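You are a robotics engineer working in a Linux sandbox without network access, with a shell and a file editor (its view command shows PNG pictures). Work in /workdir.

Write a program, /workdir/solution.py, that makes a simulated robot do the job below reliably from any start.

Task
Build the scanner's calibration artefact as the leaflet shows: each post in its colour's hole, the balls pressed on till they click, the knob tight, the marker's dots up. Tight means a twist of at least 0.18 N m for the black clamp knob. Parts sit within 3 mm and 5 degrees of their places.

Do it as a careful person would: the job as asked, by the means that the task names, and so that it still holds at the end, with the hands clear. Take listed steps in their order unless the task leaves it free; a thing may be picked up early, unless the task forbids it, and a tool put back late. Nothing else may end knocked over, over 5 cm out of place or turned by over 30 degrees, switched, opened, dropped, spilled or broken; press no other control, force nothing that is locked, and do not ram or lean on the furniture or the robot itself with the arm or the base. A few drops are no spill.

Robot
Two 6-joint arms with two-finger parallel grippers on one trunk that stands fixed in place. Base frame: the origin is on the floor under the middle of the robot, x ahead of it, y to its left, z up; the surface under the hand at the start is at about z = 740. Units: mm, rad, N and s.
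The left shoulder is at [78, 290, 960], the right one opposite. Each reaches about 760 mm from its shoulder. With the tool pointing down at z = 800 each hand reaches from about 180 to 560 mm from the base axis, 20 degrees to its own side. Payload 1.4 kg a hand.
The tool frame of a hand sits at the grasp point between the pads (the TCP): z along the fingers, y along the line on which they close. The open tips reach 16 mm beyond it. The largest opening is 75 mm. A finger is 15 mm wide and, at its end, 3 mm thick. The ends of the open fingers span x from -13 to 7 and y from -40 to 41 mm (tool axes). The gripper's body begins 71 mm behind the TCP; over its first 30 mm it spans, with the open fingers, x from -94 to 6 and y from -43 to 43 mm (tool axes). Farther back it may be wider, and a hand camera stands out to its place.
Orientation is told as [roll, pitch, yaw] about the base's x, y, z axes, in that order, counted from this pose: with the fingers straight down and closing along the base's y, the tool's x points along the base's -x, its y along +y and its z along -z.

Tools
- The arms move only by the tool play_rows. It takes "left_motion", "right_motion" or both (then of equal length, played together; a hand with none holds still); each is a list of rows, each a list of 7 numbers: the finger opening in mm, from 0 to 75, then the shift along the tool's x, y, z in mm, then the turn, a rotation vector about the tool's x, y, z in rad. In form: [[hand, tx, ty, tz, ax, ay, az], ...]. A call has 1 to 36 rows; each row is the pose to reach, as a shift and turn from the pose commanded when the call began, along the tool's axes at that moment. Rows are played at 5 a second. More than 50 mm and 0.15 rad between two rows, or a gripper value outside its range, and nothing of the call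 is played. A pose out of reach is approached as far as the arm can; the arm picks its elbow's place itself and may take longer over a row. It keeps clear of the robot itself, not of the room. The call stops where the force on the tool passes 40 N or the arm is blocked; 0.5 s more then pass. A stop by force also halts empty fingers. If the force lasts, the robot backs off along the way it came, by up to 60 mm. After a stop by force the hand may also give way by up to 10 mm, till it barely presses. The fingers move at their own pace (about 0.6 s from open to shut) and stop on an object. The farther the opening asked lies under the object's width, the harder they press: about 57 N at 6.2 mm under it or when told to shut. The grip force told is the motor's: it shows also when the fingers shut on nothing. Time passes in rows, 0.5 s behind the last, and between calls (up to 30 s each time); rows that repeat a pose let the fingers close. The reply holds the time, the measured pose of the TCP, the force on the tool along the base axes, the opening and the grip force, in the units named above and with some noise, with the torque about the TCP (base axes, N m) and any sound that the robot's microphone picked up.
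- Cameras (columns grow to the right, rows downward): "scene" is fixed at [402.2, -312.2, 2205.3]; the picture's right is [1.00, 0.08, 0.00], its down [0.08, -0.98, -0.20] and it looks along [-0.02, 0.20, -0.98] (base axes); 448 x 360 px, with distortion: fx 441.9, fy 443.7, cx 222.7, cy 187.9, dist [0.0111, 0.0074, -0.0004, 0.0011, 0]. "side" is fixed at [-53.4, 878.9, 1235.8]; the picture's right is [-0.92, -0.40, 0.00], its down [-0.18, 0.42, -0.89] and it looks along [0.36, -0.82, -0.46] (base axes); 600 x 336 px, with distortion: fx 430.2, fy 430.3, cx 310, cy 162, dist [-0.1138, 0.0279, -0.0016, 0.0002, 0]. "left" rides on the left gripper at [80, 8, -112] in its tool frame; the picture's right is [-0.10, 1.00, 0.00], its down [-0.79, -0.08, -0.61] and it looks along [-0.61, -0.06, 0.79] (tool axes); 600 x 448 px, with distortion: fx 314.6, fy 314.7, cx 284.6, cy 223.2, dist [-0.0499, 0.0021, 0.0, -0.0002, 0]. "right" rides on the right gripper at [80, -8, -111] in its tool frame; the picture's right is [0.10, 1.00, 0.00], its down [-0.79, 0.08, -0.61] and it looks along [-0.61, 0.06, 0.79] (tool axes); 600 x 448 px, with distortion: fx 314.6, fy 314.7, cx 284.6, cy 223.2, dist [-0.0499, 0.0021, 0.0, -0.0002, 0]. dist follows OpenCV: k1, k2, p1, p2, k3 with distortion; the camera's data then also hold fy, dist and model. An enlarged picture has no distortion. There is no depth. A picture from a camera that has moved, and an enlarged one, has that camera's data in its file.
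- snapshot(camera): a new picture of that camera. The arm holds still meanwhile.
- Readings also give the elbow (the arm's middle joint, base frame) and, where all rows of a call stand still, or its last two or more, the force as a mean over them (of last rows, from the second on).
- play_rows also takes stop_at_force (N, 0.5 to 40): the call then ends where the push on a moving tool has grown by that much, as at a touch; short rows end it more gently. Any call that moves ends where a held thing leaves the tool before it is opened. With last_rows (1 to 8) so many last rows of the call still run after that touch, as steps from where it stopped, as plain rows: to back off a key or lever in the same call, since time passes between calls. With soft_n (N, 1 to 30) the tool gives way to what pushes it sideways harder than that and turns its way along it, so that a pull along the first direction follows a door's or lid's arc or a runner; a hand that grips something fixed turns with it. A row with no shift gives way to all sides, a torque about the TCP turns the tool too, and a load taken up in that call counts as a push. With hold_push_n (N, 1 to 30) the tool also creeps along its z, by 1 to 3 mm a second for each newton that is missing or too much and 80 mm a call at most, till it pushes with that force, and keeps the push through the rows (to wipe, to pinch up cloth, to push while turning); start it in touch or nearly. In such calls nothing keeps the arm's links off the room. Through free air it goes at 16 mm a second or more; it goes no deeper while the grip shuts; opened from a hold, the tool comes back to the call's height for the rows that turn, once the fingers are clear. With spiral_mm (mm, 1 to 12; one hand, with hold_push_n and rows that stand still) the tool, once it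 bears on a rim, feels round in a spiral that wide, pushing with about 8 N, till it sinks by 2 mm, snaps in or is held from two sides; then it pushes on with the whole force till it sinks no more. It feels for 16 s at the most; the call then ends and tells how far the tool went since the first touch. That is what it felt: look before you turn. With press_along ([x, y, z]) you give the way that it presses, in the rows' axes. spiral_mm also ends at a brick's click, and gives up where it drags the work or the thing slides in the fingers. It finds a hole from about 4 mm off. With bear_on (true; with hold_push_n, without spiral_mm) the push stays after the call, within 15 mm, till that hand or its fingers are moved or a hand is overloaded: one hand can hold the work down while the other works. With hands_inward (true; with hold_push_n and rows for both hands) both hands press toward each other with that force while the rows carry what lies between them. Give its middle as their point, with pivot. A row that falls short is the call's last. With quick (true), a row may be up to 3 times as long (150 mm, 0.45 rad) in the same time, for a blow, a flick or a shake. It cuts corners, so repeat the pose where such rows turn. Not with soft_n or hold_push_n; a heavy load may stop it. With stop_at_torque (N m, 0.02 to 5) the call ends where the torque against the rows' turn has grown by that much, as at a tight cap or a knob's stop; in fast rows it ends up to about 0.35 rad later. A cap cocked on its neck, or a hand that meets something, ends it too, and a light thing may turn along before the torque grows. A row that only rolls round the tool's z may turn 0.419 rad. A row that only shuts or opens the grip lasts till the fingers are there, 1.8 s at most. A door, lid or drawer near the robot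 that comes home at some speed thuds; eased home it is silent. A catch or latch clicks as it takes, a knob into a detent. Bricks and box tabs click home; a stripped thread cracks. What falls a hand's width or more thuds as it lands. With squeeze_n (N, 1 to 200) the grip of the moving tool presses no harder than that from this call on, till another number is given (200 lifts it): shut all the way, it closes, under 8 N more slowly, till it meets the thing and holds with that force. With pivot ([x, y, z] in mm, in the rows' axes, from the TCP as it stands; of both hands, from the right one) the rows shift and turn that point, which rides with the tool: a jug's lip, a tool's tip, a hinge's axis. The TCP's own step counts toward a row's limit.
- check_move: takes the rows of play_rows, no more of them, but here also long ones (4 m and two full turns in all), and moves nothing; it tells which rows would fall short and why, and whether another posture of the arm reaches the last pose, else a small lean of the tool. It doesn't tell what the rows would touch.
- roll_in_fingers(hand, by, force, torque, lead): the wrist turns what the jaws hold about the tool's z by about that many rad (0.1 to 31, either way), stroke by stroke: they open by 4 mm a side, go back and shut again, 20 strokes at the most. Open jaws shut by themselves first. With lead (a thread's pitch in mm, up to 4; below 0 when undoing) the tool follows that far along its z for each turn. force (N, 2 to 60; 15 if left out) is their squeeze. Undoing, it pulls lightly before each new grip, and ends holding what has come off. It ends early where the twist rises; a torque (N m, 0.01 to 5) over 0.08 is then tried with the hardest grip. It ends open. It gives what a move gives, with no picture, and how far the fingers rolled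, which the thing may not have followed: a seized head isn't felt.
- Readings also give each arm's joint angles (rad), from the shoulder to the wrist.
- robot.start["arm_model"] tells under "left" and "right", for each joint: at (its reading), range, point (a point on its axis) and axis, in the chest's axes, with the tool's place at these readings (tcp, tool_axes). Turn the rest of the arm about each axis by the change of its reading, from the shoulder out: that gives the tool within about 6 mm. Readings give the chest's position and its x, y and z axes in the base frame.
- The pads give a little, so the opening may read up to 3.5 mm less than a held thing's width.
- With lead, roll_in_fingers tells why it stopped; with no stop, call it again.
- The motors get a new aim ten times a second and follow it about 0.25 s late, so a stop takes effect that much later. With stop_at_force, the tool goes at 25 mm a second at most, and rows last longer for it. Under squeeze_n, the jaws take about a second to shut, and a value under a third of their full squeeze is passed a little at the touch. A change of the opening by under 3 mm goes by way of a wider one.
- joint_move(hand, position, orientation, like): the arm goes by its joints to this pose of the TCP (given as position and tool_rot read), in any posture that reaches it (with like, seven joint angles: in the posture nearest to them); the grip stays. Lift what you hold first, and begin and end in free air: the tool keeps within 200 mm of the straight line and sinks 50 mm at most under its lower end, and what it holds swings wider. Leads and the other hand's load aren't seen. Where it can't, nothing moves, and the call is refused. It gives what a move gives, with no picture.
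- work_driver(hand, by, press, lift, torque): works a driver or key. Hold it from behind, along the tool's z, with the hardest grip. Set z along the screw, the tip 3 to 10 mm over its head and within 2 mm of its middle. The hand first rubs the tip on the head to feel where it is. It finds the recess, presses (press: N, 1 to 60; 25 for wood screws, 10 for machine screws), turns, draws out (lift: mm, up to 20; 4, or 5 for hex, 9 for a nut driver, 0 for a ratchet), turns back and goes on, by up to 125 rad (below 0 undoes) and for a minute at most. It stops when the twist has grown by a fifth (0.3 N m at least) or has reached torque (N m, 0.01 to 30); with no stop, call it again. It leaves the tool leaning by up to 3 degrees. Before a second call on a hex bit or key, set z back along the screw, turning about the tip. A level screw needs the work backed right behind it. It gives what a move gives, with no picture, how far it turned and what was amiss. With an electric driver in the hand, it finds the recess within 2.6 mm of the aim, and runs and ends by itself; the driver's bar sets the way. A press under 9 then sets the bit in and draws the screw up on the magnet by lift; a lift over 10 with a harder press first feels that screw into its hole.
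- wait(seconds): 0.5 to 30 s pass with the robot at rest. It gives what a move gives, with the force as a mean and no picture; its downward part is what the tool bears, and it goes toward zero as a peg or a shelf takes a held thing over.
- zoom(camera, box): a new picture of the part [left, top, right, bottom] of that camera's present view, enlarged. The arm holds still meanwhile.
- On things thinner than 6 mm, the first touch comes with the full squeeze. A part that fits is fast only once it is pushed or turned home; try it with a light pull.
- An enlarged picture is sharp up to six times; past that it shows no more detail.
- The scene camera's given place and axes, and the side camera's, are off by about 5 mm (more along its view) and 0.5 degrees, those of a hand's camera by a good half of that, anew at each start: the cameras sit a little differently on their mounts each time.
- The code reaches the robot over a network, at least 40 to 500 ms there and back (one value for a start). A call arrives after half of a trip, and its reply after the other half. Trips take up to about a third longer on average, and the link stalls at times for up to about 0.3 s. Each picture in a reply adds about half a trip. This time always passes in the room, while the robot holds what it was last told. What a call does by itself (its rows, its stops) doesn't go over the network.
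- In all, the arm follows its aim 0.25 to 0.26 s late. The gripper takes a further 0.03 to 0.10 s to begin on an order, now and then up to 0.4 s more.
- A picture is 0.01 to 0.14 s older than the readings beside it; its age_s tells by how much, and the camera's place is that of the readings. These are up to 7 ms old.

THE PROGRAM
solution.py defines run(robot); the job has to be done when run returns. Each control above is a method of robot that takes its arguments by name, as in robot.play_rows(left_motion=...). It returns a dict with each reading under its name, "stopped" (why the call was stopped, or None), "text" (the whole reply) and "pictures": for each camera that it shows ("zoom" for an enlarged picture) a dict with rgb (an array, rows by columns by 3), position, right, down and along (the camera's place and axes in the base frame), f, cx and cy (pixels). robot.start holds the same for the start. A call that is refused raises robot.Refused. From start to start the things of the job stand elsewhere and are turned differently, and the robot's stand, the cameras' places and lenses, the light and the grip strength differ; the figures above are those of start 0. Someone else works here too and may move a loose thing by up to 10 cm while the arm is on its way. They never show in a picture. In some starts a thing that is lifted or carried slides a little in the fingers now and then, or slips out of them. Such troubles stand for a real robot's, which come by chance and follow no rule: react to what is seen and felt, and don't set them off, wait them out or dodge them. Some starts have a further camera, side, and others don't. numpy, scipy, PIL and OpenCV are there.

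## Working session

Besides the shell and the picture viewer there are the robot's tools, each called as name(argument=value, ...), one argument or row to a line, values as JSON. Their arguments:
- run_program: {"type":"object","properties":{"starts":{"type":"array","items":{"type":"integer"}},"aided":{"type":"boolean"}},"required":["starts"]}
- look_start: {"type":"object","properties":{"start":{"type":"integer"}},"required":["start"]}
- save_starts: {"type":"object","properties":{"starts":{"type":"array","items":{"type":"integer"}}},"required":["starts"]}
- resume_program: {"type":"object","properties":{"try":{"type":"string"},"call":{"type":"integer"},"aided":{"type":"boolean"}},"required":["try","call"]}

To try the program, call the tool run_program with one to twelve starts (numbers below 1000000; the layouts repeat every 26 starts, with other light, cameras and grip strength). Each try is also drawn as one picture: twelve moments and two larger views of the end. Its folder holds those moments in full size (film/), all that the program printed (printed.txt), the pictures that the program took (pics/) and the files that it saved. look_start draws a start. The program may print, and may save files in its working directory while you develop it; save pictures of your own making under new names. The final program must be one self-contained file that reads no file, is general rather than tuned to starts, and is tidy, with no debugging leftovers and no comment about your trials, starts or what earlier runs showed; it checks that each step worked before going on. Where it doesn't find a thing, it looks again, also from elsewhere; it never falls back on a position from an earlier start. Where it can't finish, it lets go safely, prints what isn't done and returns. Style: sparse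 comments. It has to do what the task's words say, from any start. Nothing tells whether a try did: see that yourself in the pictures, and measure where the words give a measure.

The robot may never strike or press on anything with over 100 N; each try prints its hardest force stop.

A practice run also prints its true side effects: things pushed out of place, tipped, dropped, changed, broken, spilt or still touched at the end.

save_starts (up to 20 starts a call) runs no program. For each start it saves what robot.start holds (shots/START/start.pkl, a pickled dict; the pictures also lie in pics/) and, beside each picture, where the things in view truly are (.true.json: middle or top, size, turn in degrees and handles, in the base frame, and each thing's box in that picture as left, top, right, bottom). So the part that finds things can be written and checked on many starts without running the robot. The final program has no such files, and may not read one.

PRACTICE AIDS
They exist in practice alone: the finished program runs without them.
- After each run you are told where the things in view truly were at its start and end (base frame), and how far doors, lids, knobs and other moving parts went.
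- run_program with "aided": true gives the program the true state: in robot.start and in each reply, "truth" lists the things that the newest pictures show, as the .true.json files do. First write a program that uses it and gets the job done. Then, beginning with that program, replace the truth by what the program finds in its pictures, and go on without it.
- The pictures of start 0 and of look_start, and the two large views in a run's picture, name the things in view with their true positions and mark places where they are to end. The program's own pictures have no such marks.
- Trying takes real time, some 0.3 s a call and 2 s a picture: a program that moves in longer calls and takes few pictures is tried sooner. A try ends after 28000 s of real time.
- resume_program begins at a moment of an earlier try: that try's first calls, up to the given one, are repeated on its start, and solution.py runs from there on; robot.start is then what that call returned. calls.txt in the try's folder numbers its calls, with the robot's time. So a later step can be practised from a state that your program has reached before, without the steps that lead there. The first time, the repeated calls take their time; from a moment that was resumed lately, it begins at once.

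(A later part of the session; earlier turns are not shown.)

run_program(
  starts=[78,79,80,81,82,87,88,92,93,96,97,111],
  aided=true,
)

```text
start 78: the program ran to its end; ended at 2015 s after 826 calls; force stops 0; side effects: none; picture: runs/033_start78/film.png
truly, at the start (base frame, mm): artefact base middle [387.0, 62.0, 775.0], turned -94.0 degrees; long post middle [441.0, 364.0, 796.0], turned -84.0 degrees; medium post middle [432.0, 439.0, 785.0], turned -84.0 degrees; short post middle [223.0, 191.0, 766.0], turned -167.0 degrees; medium post middle [449.0, 290.0, 785.0], turned -84.0 degrees; short post middle [327.0, 466.0, 774.0], turned -66.0 degrees; large step block middle [233.0, 290.0, 754.0], turned -177.0 degrees; medium step block middle [200.0, 42.0, 746.0], turned -179.0 degrees; small step block middle [526.0, -32.0, 746.0], turned 35.0 degrees; dot marker block middle [316.0, -246.0, 759.0], turned 48.0 degrees; reference ball middle [242.0, -312.0, 766.0], turned -28.0 degrees; reference ball middle [197.0, -41.0, 758.0], turned 32.0 degrees; reference ball middle [481.0, -424.0, 758.0], turned -63.0 degrees; reference ball middle [416.0, -293.0, 766.0], turned -24.0 degrees; reference ball middle [435.0, -109.0, 758.0], turned -29.0 degrees; black clamp knob middle [212.0, 139.0, 752.0], turned -172.0 degrees
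truly, at the end (base frame, mm): artefact base middle [386.0, 62.0, 775.0], turned -94.0 degrees; long post middle [445.0, 150.0, 797.0], turned -118.0 degrees; medium post middle [341.0, 157.0, 786.0], turned -132.0 degrees; short post middle [335.0, 77.0, 775.0], turned 160.0 degrees; medium post middle [440.0, 80.0, 786.0], turned -117.0 degrees; short post middle [390.0, 119.0, 775.0], turned -129.0 degrees; large step block middle [422.0, -2.0, 768.0], turned -94.0 degrees; medium step block middle [422.0, -2.0, 780.0], turned -94.0 degrees; small step block middle [422.0, -3.0, 792.0], turned 86.0 degrees; dot marker block middle [342.0, 2.0, 773.0], turned 86.0 degrees; reference ball middle [341.0, 158.0, 832.0], turned 104.0 degrees; reference ball middle [445.0, 150.0, 854.0], turned 87.0 degrees; reference ball middle [391.0, 119.0, 810.0], turned 8.0 degrees; reference ball middle [336.0, 78.0, 810.0], turned 32.0 degrees; reference ball middle [441.0, 80.0, 832.0], turned -5.0 degrees; black clamp knob middle [423.0, 9.0, 810.0], turned -136.0 degrees
0:63 1:34 2:41 3:185 4:44 5:37 6:54 7:34 8:37 9:50 10:35 11:34 12:41 13:48 14:40 The artefact is built.

start 79: the program ran to its end; ended at 1731 s after 851 calls; force stops 0; side effects: none; picture: runs/033_start79/film.png
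truly, at the start (base frame, mm): artefact base middle [349.0, -60.0, 775.0], turned -97.0 degrees; long post middle [486.0, 278.0, 796.0], turned -90.0 degrees; medium post middle [486.0, 353.0, 785.0], turned -90.0 degrees; short post middle [395.0, 324.0, 774.0], turned 38.0 degrees; medium post middle [486.0, 203.0, 785.0], turned -90.0 degrees; short post middle [269.0, 203.0, 774.0], turned -47.0 degrees; large step block middle [291.0, 365.0, 754.0], turned 88.0 degrees; medium step block middle [548.0, 223.0, 753.0], turned 112.0 degrees; small step block middle [543.0, -9.0, 746.0], turned 172.0 degrees; dot marker block middle [359.0, -414.0, 759.0], turned -93.0 degrees; reference ball middle [390.0, -315.0, 766.0], turned 156.0 degrees; reference ball middle [238.0, -337.0, 758.0], turned 26.0 degrees; reference ball middle [530.0, -158.0, 755.0], turned 59.0 degrees; reference ball middle [582.0, -336.0, 758.0], turned 101.0 degrees; reference ball middle [644.0, -349.0, 758.0], turned -6.0 degrees; black clamp knob middle [402.0, 103.0, 752.0], turned 173.0 degrees
truly, at the end (base frame, mm): artefact base middle [349.0, -60.0, 775.0], turned -97.0 degrees; long post middle [412.0, 26.0, 797.0], turned -127.0 degrees; medium post middle [308.0, 38.0, 786.0], turned -143.0 degrees; short post middle [356.0, -3.0, 775.0], turned 1.0 degrees; medium post middle [403.0, -44.0, 786.0], turned -116.0 degrees; short post middle [298.0, -42.0, 775.0], turned -41.0 degrees; large step block middle [381.0, -126.0, 768.0], turned -97.0 degrees; medium step block middle [381.0, -126.0, 780.0], turned 83.0 degrees; small step block middle [381.0, -126.0, 792.0], turned 83.0 degrees; dot marker block middle [301.0, -117.0, 773.0], turned -7.0 degrees; reference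 ball middle [298.0, -42.0, 810.0], turned -150.0 degrees; reference ball middle [308.0, 38.0, 832.0], turned 169.0 degrees; reference ball middle [412.0, 26.0, 854.0], turned 33.0 degrees; reference ball middle [355.0, -3.0, 810.0], turned 155.0 degrees; reference ball middle [403.0, -44.0, 832.0], turned 32.0 degrees; black clamp knob middle [383.0, -114.0, 810.0], turned -13.0 degrees
0:40 1:40 2:79 3:209 4:32 5:35 6:48 7:34 8:35 9:56 10:40 11:33 12:38 13:35 14:51 The artefact is built.

start 80: the program ran to its end; ended at 2411 s after 1116 calls; force stops 1, the hardest at 40 N; side effects: none; picture: runs/033_start80/film.png
truly, at the start (base frame, mm): artefact base middle [464.0, 17.0, 775.0], turned -1.0 degrees; long post middle [482.0, 305.0, 796.0], turned -90.0 degrees; medium post middle [482.0, 380.0, 785.0], turned -90.0 degrees; short post middle [588.0, 198.0, 766.0], turned 112.0 degrees; medium post middle [482.0, 230.0, 785.0], turned -90.0 degrees; short post middle [453.0, 242.0, 774.0], turned 92.0 degrees; large step block middle [314.0, 250.0, 754.0], turned -164.0 degrees; medium step block middle [237.0, 377.0, 750.0], turned -84.0 degrees; small step block middle [287.0, -109.0, 746.0], turned -140.0 degrees; dot marker block middle [295.0, -374.0, 759.0], turned -100.0 degrees; reference ball middle [597.0, -202.0, 758.0], turned 138.0 degrees; reference ball middle [573.0, -134.0, 758.0], turned -105.0 degrees; reference ball middle [576.0, -275.0, 758.0], turned -6.0 degrees; reference ball middle [463.0, -99.0, 754.0], turned -26.0 degrees; reference ball middle [402.0, -332.0, 766.0], turned -38.0 degrees; black clamp knob middle [569.0, 305.0, 752.0], turned -32.0 degrees
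truly, at the end (base frame, mm): artefact base middle [464.0, 17.0, 775.0], turned -1.0 degrees; long post middle [373.0, 70.0, 797.0], turned -121.0 degrees; medium post middle [443.0, 69.0, 786.0], turned -136.0 degrees; short post middle [451.0, -35.0, 775.0], turned 81.0 degrees; medium post middle [371.0, -34.0, 786.0], turned -136.0 degrees; short post middle [407.0, 17.0, 775.0], turned 74.0 degrees; large step block middle [527.0, 55.0, 768.0], turned 178.0 degrees; medium step block middle [527.0, 56.0, 780.0], turned 178.0 degrees; small step block middle [527.0, 56.0, 792.0], turned -1.0 degrees; dot marker block middle [525.0, -25.0, 773.0], turned 179.0 degrees; reference ball middle [442.0, 69.0, 832.0], turned 169.0 degrees; reference ball middle [371.0, -34.0, 832.0], turned -76.0 degrees; reference ball middle [407.0, 18.0, 810.0], turned 37.0 degrees; reference ball middle [373.0, 70.0, 854.0], turned 72.0 degrees; reference ball middle [451.0, -35.0, 810.0], turned -9.0 degrees; black clamp knob middle [515.0, 56.0, 810.0], turned -85.0 degrees
0:192 1:131 2:33 3:294 4:40 5:38 6:40 7:31 8:34 9:34 10:35 11:36 12:33 13:38 14:63 The artefact is built.

start 81: the program ran to its end; ended at 1788 s after 857 calls; force stops 0; side effects: none; picture: runs/033_start81/film.png
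truly, at the start (base frame, mm): artefact base middle [425.0, -23.0, 775.0], turned -90.0 degrees; long post middle [441.0, 277.0, 796.0], turned -88.0 degrees; medium post middle [438.0, 352.0, 785.0], turned -88.0 degrees; short post middle [186.0, 206.0, 766.0], turned 76.0 degrees; medium post middle [444.0, 202.0, 785.0], turned -88.0 degrees; short post middle [590.0, 349.0, 766.0], turned 77.0 degrees; large step block middle [525.0, 273.0, 751.0], turned 20.0 degrees; medium step block middle [215.0, 74.0, 746.0], turned 151.0 degrees; small step block middle [289.0, -484.0, 746.0], turned 149.0 degrees; dot marker block middle [217.0, -104.0, 751.0], turned 169.0 degrees; reference ball middle [388.0, -250.0, 766.0], turned 174.0 degrees; reference ball middle [562.0, -432.0, 758.0], turned 8.0 degrees; reference ball middle [317.0, -241.0, 766.0], turned 73.0 degrees; reference ball middle [370.0, -166.0, 755.0], turned -44.0 degrees; reference ball middle [271.0, -18.0, 758.0], turned 175.0 degrees; black clamp knob middle [415.0, 460.0, 752.0], turned 38.0 degrees
truly, at the end (base frame, mm): artefact base middle [425.0, -23.0, 775.0], turned -90.0 degrees; long post middle [477.0, 69.0, 797.0], turned -117.0 degrees; medium post middle [373.0, 69.0, 786.0], turned -118.0 degrees; short post middle [373.0, -11.0, 775.0], turned 31.0 degrees; medium post middle [477.0, -1.0, 786.0], turned -102.0 degrees; short post middle [425.0, 35.0, 775.0], turned 48.0 degrees; large step block middle [465.0, -84.0, 768.0], turned -89.0 degrees; medium step block middle [465.0, -85.0, 780.0], turned -90.0 degrees; small step block middle [465.0, -85.0, 792.0], turned -90.0 degrees; dot marker block middle [385.0, -85.0, 773.0], turned -89.0 degrees; reference ball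 middle [477.0, -1.0, 832.0], turned -156.0 degrees; reference ball middle [373.0, -10.0, 810.0], turned 54.0 degrees; reference ball middle [373.0, 70.0, 832.0], turned 104.0 degrees; reference ball middle [478.0, 70.0, 854.0], turned 40.0 degrees; reference ball middle [425.0, 34.0, 810.0], turned -170.0 degrees; black clamp knob middle [465.0, -73.0, 810.0], turned -62.0 degrees
0:92 1:43 2:32 3:203 4:38 5:39 6:37 7:35 8:27 9:31 10:33 11:39 12:34 13:32 14:98 The artefact is built.

start 82: the program ran to its end; ended at 1786 s after 843 calls; force stops 0; side effects: none; picture: runs/033_start82/film.png
truly, at the start (base frame, mm): artefact base middle [480.0, -47.0, 775.0], turned -89.0 degrees; long post middle [494.0, 286.0, 796.0], turned -89.0 degrees; medium post middle [492.0, 361.0, 785.0], turned -89.0 degrees; short post middle [229.0, 191.0, 766.0], turned 177.0 degrees; medium post middle [496.0, 211.0, 785.0], turned -89.0 degrees; short post middle [509.0, 106.0, 766.0], turned -135.0 degrees; large step block middle [265.0, 363.0, 754.0], turned 104.0 degrees; medium step block middle [285.0, -10.0, 746.0], turned 85.0 degrees; small step block middle [248.0, -312.0, 753.0], turned 179.0 degrees; dot marker block middle [251.0, -139.0, 751.0], turned 7.0 degrees; reference ball middle [565.0, -266.0, 758.0], turned 76.0 degrees; reference ball middle [437.0, -285.0, 766.0], turned -25.0 degrees; reference ball middle [383.0, -335.0, 766.0], turned 0.0 degrees; reference ball middle [428.0, -419.0, 766.0], turned -105.0 degrees; reference ball middle [569.0, -448.0, 758.0], turned 51.0 degrees; black clamp knob middle [541.0, 216.0, 760.0], turned -100.0 degrees
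truly, at the end (base frame, mm): artefact base middle [480.0, -48.0, 775.0], turned -89.0 degrees; long post middle [530.0, 45.0, 797.0], turned -118.0 degrees; medium post middle [426.0, 44.0, 786.0], turned -133.0 degrees; short post middle [428.0, -37.0, 775.0], turned -138.0 degrees; medium post middle [531.0, -25.0, 786.0], turned -103.0 degrees; short post middle [479.0, 9.0, 775.0], turned -149.0 degrees; large step block middle [521.0, -109.0, 768.0], turned 92.0 degrees; medium step block middle [521.0, -109.0, 780.0], turned 91.0 degrees; small step block middle [521.0, -109.0, 792.0], turned 91.0 degrees; dot marker block middle [441.0, -110.0, 773.0], turned -89.0 degrees; reference ball middle [427.0, -36.0, 810.0], turned 124.0 degrees; reference ball middle [531.0, 45.0, 854.0], turned 5.0 degrees; reference ball middle [427.0, 44.0, 832.0], turned 47.0 degrees; reference ball middle [532.0, -25.0, 832.0], turned -59.0 degrees; reference ball middle [479.0, 10.0, 810.0], turned 98.0 degrees; black clamp knob middle [521.0, -97.0, 810.0], turned 71.0 degrees
0:95 1:37 2:41 3:222 4:32 5:52 6:36 7:37 8:32 9:34 10:38 11:35 12:33 13:37 14:35 The artefact is built.

start 87: the program ran to its end; ended at 1792 s after 883 calls; force stops 0; side effects: none; picture: runs/033_start87/film.png
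truly, at the start (base frame, mm): artefact base middle [551.0, 61.0, 775.0], turned -97.0 degrees; long post middle [552.0, 340.0, 796.0], turned -92.0 degrees; medium post middle [554.0, 415.0, 785.0], turned -92.0 degrees; short post middle [479.0, 246.0, 774.0], turned 71.0 degrees; medium post middle [549.0, 265.0, 785.0], turned -92.0 degrees; short post middle [444.0, 229.0, 774.0], turned -144.0 degrees; large step block middle [350.0, 238.0, 754.0], turned 79.0 degrees; medium step block middle [470.0, 550.0, 746.0], turned -11.0 degrees; small step block middle [372.0, -85.0, 746.0], turned -40.0 degrees; dot marker block middle [547.0, -431.0, 751.0], turned 36.0 degrees; reference ball middle [566.0, -226.0, 766.0], turned -147.0 degrees; reference ball middle [368.0, -220.0, 766.0], turned -80.0 degrees; reference ball middle [661.0, -357.0, 758.0], turned 163.0 degrees; reference ball middle [494.0, -100.0, 758.0], turned 97.0 degrees; reference ball middle [314.0, -466.0, 754.0], turned -27.0 degrees; black clamp knob middle [299.0, 36.0, 752.0], turned 19.0 degrees
truly, at the end (base frame, mm): artefact base middle [551.0, 61.0, 775.0], turned -97.0 degrees; long post middle [614.0, 146.0, 797.0], turned -113.0 degrees; medium post middle [510.0, 158.0, 786.0], turned -112.0 degrees; short post middle [558.0, 118.0, 775.0], turned 49.0 degrees; medium post middle [605.0, 77.0, 786.0], turned -114.0 degrees; short post middle [501.0, 79.0, 775.0], turned 57.0 degrees; large step block middle [348.0, 242.0, 754.0], turned 79.0 degrees; medium step block middle [470.0, 550.0, 746.0], turned -11.0 degrees; small step block middle [372.0, -85.0, 746.0], turned -40.0 degrees; dot marker block middle [503.0, 4.0, 773.0], turned 83.0 degrees; reference ball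 middle [605.0, 76.0, 832.0], turned -123.0 degrees; reference ball middle [501.0, 78.0, 810.0], turned -56.0 degrees; reference ball middle [510.0, 158.0, 832.0], turned -127.0 degrees; reference ball middle [557.0, 118.0, 810.0], turned 120.0 degrees; reference ball middle [614.0, 146.0, 854.0], turned -51.0 degrees; black clamp knob middle [299.0, 36.0, 752.0], turned 19.0 degrees
0:FAILED(StepCap) 4:34 5:37 6:114 7:34 8:33 9:36 10:37 11:46 12:70 13:45 14:70 Not done: grey block, orange block, green block, knob

start 88: the program ran to its end; ended at 2109 s after 946 calls; force stops 0; side effects: none; picture: runs/033_start88/film.png
truly, at the start (base frame, mm): artefact base middle [420.0, -122.0, 775.0], turned -17.0 degrees; long post middle [482.0, 205.0, 796.0], turned -90.0 degrees; medium post middle [482.0, 280.0, 785.0], turned -90.0 degrees; short post middle [517.0, 205.0, 774.0], turned 5.0 degrees; medium post middle [482.0, 130.0, 785.0], turned -90.0 degrees; short post middle [322.0, 51.0, 766.0], turned 0.0 degrees; large step block middle [239.0, 255.0, 751.0], turned -79.0 degrees; medium step block middle [348.0, 273.0, 754.0], turned -98.0 degrees; small step block middle [598.0, -327.0, 746.0], turned -148.0 degrees; dot marker block middle [379.0, -272.0, 757.0], turned 15.0 degrees; reference ball middle [299.0, -585.0, 758.0], turned 73.0 degrees; reference ball middle [657.0, -529.0, 758.0], turned -160.0 degrees; reference ball middle [481.0, -367.0, 766.0], turned -169.0 degrees; reference ball middle [262.0, -199.0, 755.0], turned 20.0 degrees; reference ball middle [240.0, -471.0, 758.0], turned -106.0 degrees; black clamp knob middle [556.0, 56.0, 752.0], turned 90.0 degrees
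truly, at the end (base frame, mm): artefact base middle [420.0, -122.0, 775.0], turned -17.0 degrees; long post middle [347.0, -45.0, 797.0], turned -129.0 degrees; medium post middle [317.0, -145.0, 786.0], turned -140.0 degrees; short post middle [394.0, -168.0, 775.0], turned 50.0 degrees; medium post middle [414.0, -65.0, 786.0], turned -107.0 degrees; short post middle [365.0, -105.0, 775.0], turned -16.0 degrees; large step block middle [491.0, -101.0, 768.0], turned 163.0 degrees; medium step block middle [491.0, -101.0, 780.0], turned 163.0 degrees; small step block middle [490.0, -101.0, 792.0], turned 163.0 degrees; dot marker block middle [468.0, -177.0, 773.0], turned 73.0 degrees; reference ball middle [365.0, -105.0, 810.0], turned 147.0 degrees; reference ball middle [317.0, -145.0, 832.0], turned -102.0 degrees; reference ball middle [394.0, -169.0, 810.0], turned -112.0 degrees; reference ball middle [347.0, -45.0, 854.0], turned 98.0 degrees; reference ball middle [414.0, -66.0, 832.0], turned -78.0 degrees; black clamp knob middle [479.0, -97.0, 810.0], turned 43.0 degrees
0:102 1:103 2:40 3:186 4:32 5:37 6:50 7:36 8:31 9:40 10:46 11:34 12:35 13:48 14:83 The artefact is built.

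start 92: the program ran to its end; ended at 1974 s after 873 calls; force stops 0; side effects: none; picture: runs/033_start92/film.png
truly, at the start (base frame, mm): artefact base middle [507.0, -66.0, 775.0], turned -97.0 degrees; long post middle [532.0, 205.0, 796.0], turned -90.0 degrees; medium post middle [532.0, 280.0, 785.0], turned -90.0 degrees; short post middle [649.0, 7.0, 766.0], turned -24.0 degrees; medium post middle [532.0, 130.0, 785.0], turned -90.0 degrees; short post middle [419.0, 380.0, 748.0], turned -1.0 degrees; large step block middle [340.0, 337.0, 753.0], turned 55.0 degrees; medium step block middle [347.0, 12.0, 746.0], turned 153.0 degrees; small step block middle [553.0, -367.0, 754.0], turned 77.0 degrees; dot marker block middle [314.0, -177.0, 751.0], turned 59.0 degrees; reference ball middle [544.0, -469.0, 766.0], turned 93.0 degrees; reference ball middle [446.0, -487.0, 766.0], turned -106.0 degrees; reference ball middle [595.0, -249.0, 758.0], turned -16.0 degrees; reference ball middle [640.0, -53.0, 758.0], turned 158.0 degrees; reference ball middle [451.0, -320.0, 766.0], turned 62.0 degrees; black clamp knob middle [524.0, 357.0, 752.0], turned 135.0 degrees
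truly, at the end (base frame, mm): artefact base middle [507.0, -66.0, 775.0], turned -97.0 degrees; long post middle [569.0, 19.0, 797.0], turned -97.0 degrees; medium post middle [561.0, -51.0, 786.0], turned -127.0 degrees; short post middle [513.0, -10.0, 775.0], turned -30.0 degrees; medium post middle [466.0, 31.0, 786.0], turned -112.0 degrees; short post middle [456.0, -48.0, 775.0], turned -109.0 degrees; large step block middle [539.0, -133.0, 768.0], turned -97.0 degrees; medium step block middle [540.0, -133.0, 780.0], turned -96.0 degrees; small step block middle [539.0, -133.0, 792.0], turned 85.0 degrees; dot marker block middle [460.0, -124.0, 773.0], turned -7.0 degrees; reference ball middle [569.0, 19.0, 854.0], turned -153.0 degrees; reference ball middle [457.0, -49.0, 810.0], turned -37.0 degrees; reference ball middle [466.0, 31.0, 832.0], turned 8.0 degrees; reference ball middle [560.0, -51.0, 832.0], turned 167.0 degrees; reference ball middle [513.0, -9.0, 810.0], turned 100.0 degrees; black clamp knob middle [541.0, -121.0, 810.0], turned 40.0 degrees
0:68 1:36 2:53 3:219 4:33 5:39 6:80 7:39 8:31 9:32 10:35 11:31 12:69 13:29 14:34 The artefact is built.

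start 93: the program ran to its end; ended at 1917 s after 845 calls; force stops 0; side effects: none; picture: runs/033_start93/film.png
truly, at the start (base frame, mm): artefact base middle [455.0, 133.0, 775.0], turned -92.0 degrees; long post middle [488.0, 408.0, 796.0], turned -91.0 degrees; medium post middle [490.0, 483.0, 785.0], turned -91.0 degrees; short post middle [371.0, 431.0, 774.0], turned -15.0 degrees; medium post middle [487.0, 333.0, 785.0], turned -91.0 degrees; short post middle [231.0, 448.0, 766.0], turned 26.0 degrees; large step block middle [575.0, 408.0, 751.0], turned -153.0 degrees; medium step block middle [263.0, 145.0, 746.0], turned 110.0 degrees; small step block middle [274.0, -60.0, 750.0], turned 141.0 degrees; dot marker block middle [328.0, -221.0, 759.0], turned 52.0 degrees; reference ball middle [572.0, -81.0, 758.0], turned -114.0 degrees; reference ball middle [314.0, -138.0, 766.0], turned 139.0 degrees; reference ball middle [390.0, -309.0, 766.0], turned -9.0 degrees; reference ball middle [389.0, -108.0, 766.0], turned -70.0 degrees; reference ball middle [629.0, -219.0, 758.0], turned -144.0 degrees; black clamp knob middle [327.0, 246.0, 752.0], turned 163.0 degrees
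truly, at the end (base frame, mm): artefact base middle [455.0, 133.0, 775.0], turned -92.0 degrees; long post middle [509.0, 223.0, 797.0], turned -122.0 degrees; medium post middle [507.0, 153.0, 786.0], turned -138.0 degrees; short post middle [456.0, 190.0, 775.0], turned -60.0 degrees; medium post middle [405.0, 226.0, 786.0], turned -108.0 degrees; short post middle [403.0, 146.0, 775.0], turned -78.0 degrees; large step block middle [493.0, 70.0, 768.0], turned 88.0 degrees; medium step block middle [493.0, 70.0, 780.0], turned 89.0 degrees; small step block middle [493.0, 70.0, 792.0], turned 88.0 degrees; dot marker block middle [413.0, 71.0, 773.0], turned 89.0 degrees; reference ball middle [405.0, 226.0, 832.0], turned -115.0 degrees; reference ball middle [507.0, 154.0, 832.0], turned 166.0 degrees; reference ball middle [403.0, 146.0, 810.0], turned 33.0 degrees; reference ball middle [457.0, 189.0, 810.0], turned -41.0 degrees; reference ball middle [509.0, 223.0, 854.0], turned -70.0 degrees; black clamp knob middle [493.0, 82.0, 810.0], turned 155.0 degrees
0:44 1:48 2:35 3:171 4:36 5:42 6:61 7:32 8:32 9:47 10:54 11:60 12:39 13:32 14:67 The artefact is built.

start 96: the program ran to its end; ended at 1769 s after 799 calls; force stops 0; side effects: none; picture: runs/033_start96/film.png
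truly, at the start (base frame, mm): artefact base middle [337.0, 50.0, 775.0], turned 180.0 degrees; long post middle [478.0, 304.0, 796.0], turned -88.0 degrees; medium post middle [475.0, 379.0, 785.0], turned -88.0 degrees; short post middle [577.0, 302.0, 766.0], turned -41.0 degrees; medium post middle [481.0, 229.0, 785.0], turned -88.0 degrees; short post middle [514.0, 478.0, 748.0], turned -180.0 degrees; large step block middle [306.0, 451.0, 751.0], turned 31.0 degrees; medium step block middle [560.0, 209.0, 751.0], turned 176.0 degrees; small step block middle [344.0, -88.0, 746.0], turned -83.0 degrees; dot marker block middle [323.0, -191.0, 758.0], turned 3.0 degrees; reference ball middle [268.0, -115.0, 758.0], turned -146.0 degrees; reference ball middle [228.0, -305.0, 758.0], turned -159.0 degrees; reference ball middle [463.0, -389.0, 766.0], turned -71.0 degrees; reference ball middle [301.0, -290.0, 766.0], turned 61.0 degrees; reference ball middle [577.0, -53.0, 758.0], turned 144.0 degrees; black clamp knob middle [518.0, 304.0, 760.0], turned 13.0 degrees
truly, at the end (base frame, mm): artefact base middle [337.0, 50.0, 775.0], turned 180.0 degrees; long post middle [429.0, -2.0, 797.0], turned -132.0 degrees; medium post middle [359.0, -3.0, 786.0], turned -148.0 degrees; short post middle [394.0, 49.0, 775.0], turned -71.0 degrees; medium post middle [429.0, 101.0, 786.0], turned -104.0 degrees; short post middle [349.0, 102.0, 775.0], turned 78.0 degrees; large step block middle [275.0, 10.0, 768.0], turned 0.0 degrees; medium step block middle [275.0, 10.0, 780.0], turned -179.0 degrees; small step block middle [275.0, 10.0, 792.0], turned 0.0 degrees; dot marker block middle [276.0, 89.0, 773.0], turned 90.0 degrees; reference ball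 middle [349.0, 102.0, 810.0], turned -131.0 degrees; reference ball middle [429.0, -2.0, 854.0], turned 156.0 degrees; reference ball middle [395.0, 49.0, 810.0], turned -10.0 degrees; reference ball middle [429.0, 102.0, 832.0], turned 150.0 degrees; reference ball middle [359.0, -2.0, 832.0], turned 159.0 degrees; black clamp knob middle [287.0, 10.0, 810.0], turned -65.0 degrees
0:42 1:40 2:32 3:171 4:46 5:36 6:79 7:36 8:30 9:52 10:36 11:38 12:42 13:35 14:34 The artefact is built.

start 97: the program ran to its end; ended at 1753 s after 857 calls; force stops 0; side effects: none; picture: runs/033_start97/film.png
truly, at the start (base frame, mm): artefact base middle [531.0, -6.0, 775.0], turned 93.0 degrees; long post middle [544.0, 311.0, 796.0], turned -91.0 degrees; medium post middle [545.0, 386.0, 785.0], turned -91.0 degrees; short post middle [592.0, 325.0, 774.0], turned -43.0 degrees; medium post middle [542.0, 236.0, 785.0], turned -91.0 degrees; short post middle [304.0, 28.0, 766.0], turned -160.0 degrees; large step block middle [351.0, 468.0, 751.0], turned 141.0 degrees; medium step block middle [271.0, 307.0, 746.0], turned 90.0 degrees; small step block middle [377.0, -491.0, 746.0], turned 158.0 degrees; dot marker block middle [566.0, -394.0, 759.0], turned -15.0 degrees; reference ball middle [433.0, -206.0, 766.0], turned 24.0 degrees; reference ball middle [322.0, -142.0, 758.0], turned 172.0 degrees; reference ball middle [342.0, -303.0, 766.0], turned 87.0 degrees; reference ball middle [669.0, -237.0, 758.0], turned -88.0 degrees; reference ball middle [389.0, -118.0, 758.0], turned 102.0 degrees; black clamp knob middle [442.0, 308.0, 760.0], turned -127.0 degrees
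truly, at the end (base frame, mm): artefact base middle [531.0, -6.0, 775.0], turned 93.0 degrees; long post middle [484.0, -101.0, 797.0], turned -133.0 degrees; medium post middle [480.0, -31.0, 786.0], turned -149.0 degrees; short post middle [584.0, -15.0, 775.0], turned 4.0 degrees; medium post middle [588.0, -95.0, 786.0], turned -132.0 degrees; short post middle [534.0, -63.0, 775.0], turned 173.0 degrees; large step block middle [488.0, 54.0, 768.0], turned -88.0 degrees; medium step block middle [488.0, 54.0, 780.0], turned 93.0 degrees; small step block middle [488.0, 54.0, 792.0], turned -87.0 degrees; dot marker block middle [568.0, 58.0, 773.0], turned 93.0 degrees; reference ball middle [584.0, -15.0, 810.0], turned 27.0 degrees; reference ball middle [480.0, -31.0, 832.0], turned -171.0 degrees; reference ball middle [534.0, -63.0, 810.0], turned 105.0 degrees; reference ball middle [484.0, -101.0, 854.0], turned -58.0 degrees; reference ball middle [588.0, -95.0, 832.0], turned 91.0 degrees; black clamp knob middle [489.0, 42.0, 810.0], turned 149.0 degrees
0:39 1:31 2:51 3:206 4:71 5:44 6:44 7:36 8:60 9:41 10:42 11:35 12:38 13:41 14:32 The artefact is built.

start 111: the program ran to its end; ended at 1487 s after 754 calls; force stops 0; side effects: none; picture: runs/033_start111/film.png
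truly, at the start (base frame, mm): artefact base middle [319.0, 81.0, 775.0], turned 179.0 degrees; long post middle [452.0, 421.0, 796.0], turned -86.0 degrees; medium post middle [446.0, 495.0, 785.0], turned -86.0 degrees; short post middle [218.0, 216.0, 766.0], turned -117.0 degrees; medium post middle [457.0, 346.0, 785.0], turned -86.0 degrees; short post middle [270.0, 220.0, 766.0], turned 178.0 degrees; large step block middle [219.0, 455.0, 753.0], turned -127.0 degrees; medium step block middle [471.0, 221.0, 746.0], turned -104.0 degrees; small step block middle [434.0, -73.0, 752.0], turned -94.0 degrees; dot marker block middle [262.0, -371.0, 751.0], turned 4.0 degrees; reference ball middle [214.0, -34.0, 758.0], turned 88.0 degrees; reference ball middle [552.0, -65.0, 758.0], turned 81.0 degrees; reference ball middle [327.0, -175.0, 766.0], turned -43.0 degrees; reference ball middle [529.0, -163.0, 758.0], turned -70.0 degrees; reference ball middle [376.0, -297.0, 766.0], turned -58.0 degrees; black clamp knob middle [376.0, 299.0, 760.0], turned 24.0 degrees
truly, at the end (base frame, mm): artefact base middle [319.0, 81.0, 775.0], turned 179.0 degrees; long post middle [409.0, 27.0, 797.0], turned -133.0 degrees; medium post middle [340.0, 29.0, 786.0], turned -163.0 degrees; short post middle [332.0, 133.0, 775.0], turned -149.0 degrees; medium post middle [412.0, 131.0, 786.0], turned -131.0 degrees; short post middle [376.0, 79.0, 775.0], turned -155.0 degrees; large step block middle [256.0, 43.0, 768.0], turned 179.0 degrees; medium step block middle [256.0, 43.0, 780.0], turned 178.0 degrees; small step block middle [256.0, 43.0, 792.0], turned -2.0 degrees; dot marker block middle [258.0, 122.0, 773.0], turned 178.0 degrees; reference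 ball middle [409.0, 27.0, 854.0], turned 161.0 degrees; reference ball middle [412.0, 131.0, 832.0], turned 110.0 degrees; reference ball middle [340.0, 28.0, 832.0], turned -29.0 degrees; reference ball middle [332.0, 132.0, 810.0], turned -26.0 degrees; reference ball middle [376.0, 79.0, 810.0], turned -14.0 degrees; black clamp knob middle [268.0, 42.0, 810.0], turned -69.0 degrees
0:43 1:32 2:29 3:176 4:39 5:38 6:34 7:32 8:39 9:41 10:39 11:33 12:40 13:50 14:40 The artefact is built.
```

```bash
cd /workdir; cat nt.sh; W=170 ./nt.sh 033_start87 0 300 "CREPT\|found\|SAVED\|level\|calibrate" | head -150
```

```text
#!/bin/sh
# nt.sh RUN FROM TO [grep -v pattern]
awk -F'[][]' -v a=$2 -v b=$3 '$2>=a && $2<=b' runs/$1/notes.txt | grep -v "${4:-SAVED}" | sed 's/  */ /g; s/\[ /[/g; s/ \]/]/g' | cut -c1-${W:-130}
[20] ADRIFT [0.32 2.21 -2.47 0.4 0.7 0.22]
[30] offsets [0.05 0.35 -0.44 -0.65 3.42 -0.32] [-11.09 -3.59 1.09]
[33] SYNC MOVED [-0.12 0.12 0.7 0.19 0.07 0.16]
[35] ADRIFT [0.23 3.27 -4.26 1.03 0.91 0.66]
[45] offsets [0.47 0.55 -1.07 0.17 1.88 2.8] [-6.12 3.42 0.91]
[45] STEP 0 grey block 5.30 min
[45] plan grey block 1.00 18.13 right True (array([346., 243., 755.]), 47)
[47] sight grey block 0.54 [3.51 5.66 4.01] [1.24 -0.34 -0.43]
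[51] sight grey block 0.57 [-3.89 2.91 0.95] [0.23 -0.11 0.26]
[51] around [-1.41 -3.79 -4.16 0.25 0.36 0.21] 207
[53] shut 53.80 [1.91 0.91 0.14 -0.85 0.21 0.83]
[55] held 0.52 [0.92 -0.04 1.32 -1.32 -0.03 -0.21]
[56] ADRIFT [0.13 2.09 -2.98 1.33 -2.17 -1.04]
[59] held 0.39 [0.61 -0.04 -0.04 0.1 -0.05 0.12]
[60] base 0.67 [-2.24 -2.28 -3.72 0.18 0. 0.14]
[60] aim [-3.2 7.02 -14.86] [0. 2.2 0. -1.76 -2.57 0.62] 1.58
[68] held 0.44 [0.04 0.01 -0.02 0. -0.04 0.]
[69] base 0.74 [2.73 2.23 -1.33 0.24 -0.07 -0.34]
[69] aim [-1.45 -2.1 -24.57] [0. 2.44 0. -0.73 0.5 -0.11] 1.01
[74] held 0.43 [-0.11 0.02 0. -0.04 0.02 0.01]
[75] base 0.69 [-0.04 1.08 0.67 0.14 0.13 -0.06]
[75] aim [-3.46 1.38 -18.11] [0. 2.03 0. -0.68 -0.84 -0.04] 1.00
[79] held 0.43 [-0.1 0.01 -0.01 -0. 0.02 0.01]
[80] base 0.73 [1.93 1.48 -0.33 0.15 -0.14 -0.28]
[80] aim [-4.79 -1.39 -20.47] [0. 2.01 0. 0.07 -0.11 -0.05] 1.00
[83] held 0.40 [-0.04 -0. 0.03 0.01 0.02 -0.]
[84] base 0.70 [1.26 1.24 0.84 0.01 0.09 -0.2]
[84] aim [-3.97 0.35 -12.97] [0. 1.38 0. -0.05 -0.56 0.] 0.96
[86] pecked [-1.53 1.87 -8.63]
[87] sink -23.36 24.64 0
[88] sink -39.87 8.13 0
[90] sink -45.18 2.82 0
[92] sink -45.33 2.67 1
[94] sink -45.52 2.48 2
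[96] sink -45.16 2.84 3
[98] sink -45.22 2.78 4
[99] pressed 5
[101] held 0.46 [-0.05 -0.02 0. 0.03 -0.07 0.]
[102] base 0.47 [0.95 0.78 -0.61 0.12 -0.17 -0.15]
[102] IN PLACE? [0.5 -0.71 3.7 -1.21 0.75 -0.02] False
[102] touch -44.29 0.16 0.00
[104] held 0.38 [-0.49 0.03 -0.05 0.26 -0.32 -0.23]
[105] base 0.69 [1.32 1.47 -1.73 -0.05 -0.08 -0.34]
[105] aim [2.24 0.9 -10.16] [0. 1.22 0. -1.37 -0.03 -0.03] 0.94
[108] held 0.37 [0.06 -0.04 0.01 -0.01 0.01 -0.02]
[109] base 0.70 [1.45 0.13 -0.59 -0.28 0.07 -0.23]
[109] aim [-4.37 0.32 -11.55] [0. 1.22 0. 0.13 -0.6 -0.03] 0.87
[113] held 0.39 [0.31 -0.04 0.08 -0.18 0.21 0.03]
[114] base 0.70 [1.3 0.74 -1.32 -0.13 -0.12 -0.31]
[114] aim [-2.61 -0.5 -12.3] [0. 1.25 0. -0.14 -0.14 -0.06] 1.20
[115] pecked [-0.77 1.56 -6.81]
[116] sink -21.27 26.73 0
[117] sink -37.17 10.83 0
[118] sink -43.80 4.20 0
[120] sink -43.27 4.73 1
[122] sink -43.49 4.51 2
[124] sink -43.03 4.97 3
[126] sink -42.98 5.02 4
[127] pressed 5
[129] held 0.42 [0.69 -0.08 -0.07 0.06 0.14 0.16]
[130] base 0.51 [1.63 1.65 0.17 0.12 -0.09 -0.17]
[130] IN PLACE? [1.25 -0.74 2.06 -1.16 0.71 0.44] False
[130] touch -45.94 0.15 0.00
[132] held 0.39 [-0.9 0.08 0.07 -0.22 -0.17 -0.19]
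[133] base 0.67 [1.17 1.18 -1.2 -0.05 -0.06 -0.3]
[133] aim [1.61 1.67 -6.78] [0. 0.91 0. -1.26 -0.29 0.81] 0.69
[138] held 0.41 [-0.09 -0.01 0. -0.01 0.04 0.02]
[139] base 0.66 [0.04 -0.74 -0.85 -0.18 0.03 -0.03]
[139] aim [-3.85 1.85 -7.38] [0. 0.91 0. -0.08 -1. 0.29] 0.66
[144] held 0.40 [0.05 0.01 -0.01 -0.01 0.03 0.]
[145] base 0.68 [1.27 0.47 -1.45 -0.04 -0.11 -0.19]
[145] aim [-3.16 -0.47 -9.7] [0. 0.97 0. 0.1 -0.2 0.24] 0.75
[147] pecked [-0.26 1.09 -12.84]
[148] sink -31.55 16.45 0
[149] sink -42.61 5.39 0
[151] sink -42.95 5.05 1
[153] sink -42.90 5.10 2
[155] sink -42.77 5.23 3
[157] sink -43.04 4.96 4
[158] pressed 5
[160] held 0.43 [0.8 -0.06 0.36 0.27 -0.5 0.12]
[161] base 0.49 [1.29 1.4 0.22 0.09 -0.1 -0.19]
[161] IN PLACE? [1.2 -0.68 2.37 -0.92 0.65 1.73] False
[161] touch -45.63 0.16 0.00
[163] held 0.44 [-0.61 0.06 -0.36 -0.14 0.49 -0.09]
[164] base 0.68 [1.99 0.75 -2.31 -0.16 -0.17 -0.33]
[164] aim [-4.82 -2.97 -22.73] [0. 2.12 0. 0.01 0.55 2.22] 2.45
[167] held 0.43 [-0.03 0.02 -0.01 -0.01 0.02 0.]
[168] base 0.70 [-0.85 -1.42 -1.15 -0.05 -0.15 0.12]
[168] aim [-6.55 2.05 -18.13] [0. 2.06 0. -0.2 -1.34 0.62] 1.22
[170] held 0.44 [0. 0.04 -0.05 -0.01 0.02 -0.01]
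[171] base 0.71 [-0.5 -0.9 -0.95 0.03 -0.1 0.09]
[171] aim [-5.44 -0.03 -20.01] [0. 2.09 0. -0.05 -0.6 -0.02] 1.29
[174] held 0.43 [-0.02 0.01 0.02 -0.02 -0.02 0.]
[175] base 0.67 [-0.74 -0.5 0.36 0.16 -0.02 0.09]
[175] aim [-3.23 0.67 -11.02] [0. 1.23 0. -0.18 -0.59 -0.01] 1.37
[180] pecked [0.05 -1.19 0.25]
[182] sink 0.80 48.80 1
[184] sink 0.93 48.93 2
[185] held 0.39 [-0.25 -0.01 0.13 -0.07 -0.34 0.06]
[186] base 0.63 [-1.66 -0.16 0.41 0.19 0.05 0.04]
[186] IN PLACE? [-4.26 -0.1 48.09 0.49 -0.89 0.1] False
[186] bias [-0.35 -1.2 0.]
[186] touch 0.08 0.13 0.00
[188] held 0.42 [0.19 0.01 -0.03 0.13 -0.02 -0.04]
[189] base 0.64 [-0.68 -0.64 -1.02 0.03 -0.07 -0.02]
[189] aim [-2.04 4.81 -9.39] [0. 1.47 0. -1.38 -1.72 1.22] 3.08
[192] held 0.44 [-0.03 0.02 0.04 0.02 -0.02 0.]
[193] base 0.70 [0.51 0.87 -0.28 -0.02 0.16 -0.16]
[193] aim [-1.38 -1.08 -15.25] [0. 1.54 0. -0.52 0.22 0.51] 0.29
[196] held 0.45 [0.01 -0. 0. -0. 0.02 0.]
[197] base 0.71 [0.93 0.44 -0.34 -0.17 0.05 -0.21]
[197] aim [-5.22 -0.63 -15.57] [0. 1.55 0. 0.23 -0.36 0.51] 0.29
[203] pecked [-0.43 0.95 -8.22]
[204] sink -22.72 25.28 0
[205] sink -36.35 11.65 0
[206] sink -43.92 4.08 0
[208] sink -43.54 4.46 1
[210] sink -43.89 4.11 2
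[212] sink -43.38 4.62 3
[214] sink -43.54 4.46 4
[215] pressed 5
[217] held 0.38 [0.75 -0.08 0.16 0.12 -0.26 0.13]
[218] base 0.49 [0.11 0.67 0.59 0.16 -0.07 -0.11]
[218] IN PLACE? [1.4 -0.58 2.21 -1.13 0.51 1.55] False
[218] touch -45.79 0.16 0.00
[220] held 0.39 [-1.03 -0.03 -0.34 0.31 0.07 -0.4]
[221] base 0.70 [0.55 0.7 -0.87 0.03 -0.02 -0.2]
[221] aim [1.82 1.34 -11.66] [0. 1.4 0. -1.64 -0.09 1.83] 0.93
[223] held 0.38 [-0.05 0. 0.03 -0.01 0.02 0.]
[224] base 0.70 [2. 0.6 -1.2 -0.04 -0.06 -0.18]
[224] aim [-3.31 -0.9 -10.88] [0. 1.05 0. 0.18 -0.09 0.06] 0.81
[229] pecked [1.56 1.53 1.71]
[231] sink 6.14 54.14 1
[233] sink 2.08 50.08 1
[235] sink 2.05 50.05 2
[236] held 0.42 [0.34 -0.01 0.31 -0.09 -0.98 -0.02]
[237] base 0.65 [1.08 1.66 0.14 0.09 -0. -0.31]
[237] IN PLACE? [-2.84 -2.7 48.11 0.57 -0.13 0.05] False
[237] bias [0.36 -2.4 0.]
[237] touch 0.11 0.16 0.00
[239] held 0.42 [-0.17 -0.12 -0. 0.03 -0.01 -0.16]
[240] base 0.64 [1.87 1.52 -1.08 -0. -0.03 -0.34]
[240] aim [-1.94 8.46 -4.76] [0. 1.22 0. -1.76 -2.83 1.44] 3.54
[243] held 0.44 [0.35 0.02 0.1 -0.1 0.1 0.05]
[244] base 0.74 [0.13 -0.26 -0.71 -0.12 -0.03 0.01]
[244] aim [-7.16 1.36 -28.22] [0. 3.02 0. -0.42 -1.21 0.59] 1.26
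[251] held 0.44 [0.19 0.04 -0.04 -0.04 -0.01 0.04]
[252] base 0.71 [1.26 1.25 -0.1 0.14 -0.05 -0.19]
[252] aim [-3.83 -0.85 -15.51] [0. 1.54 0. -0.04 -0.14 0.54] 1.06
```

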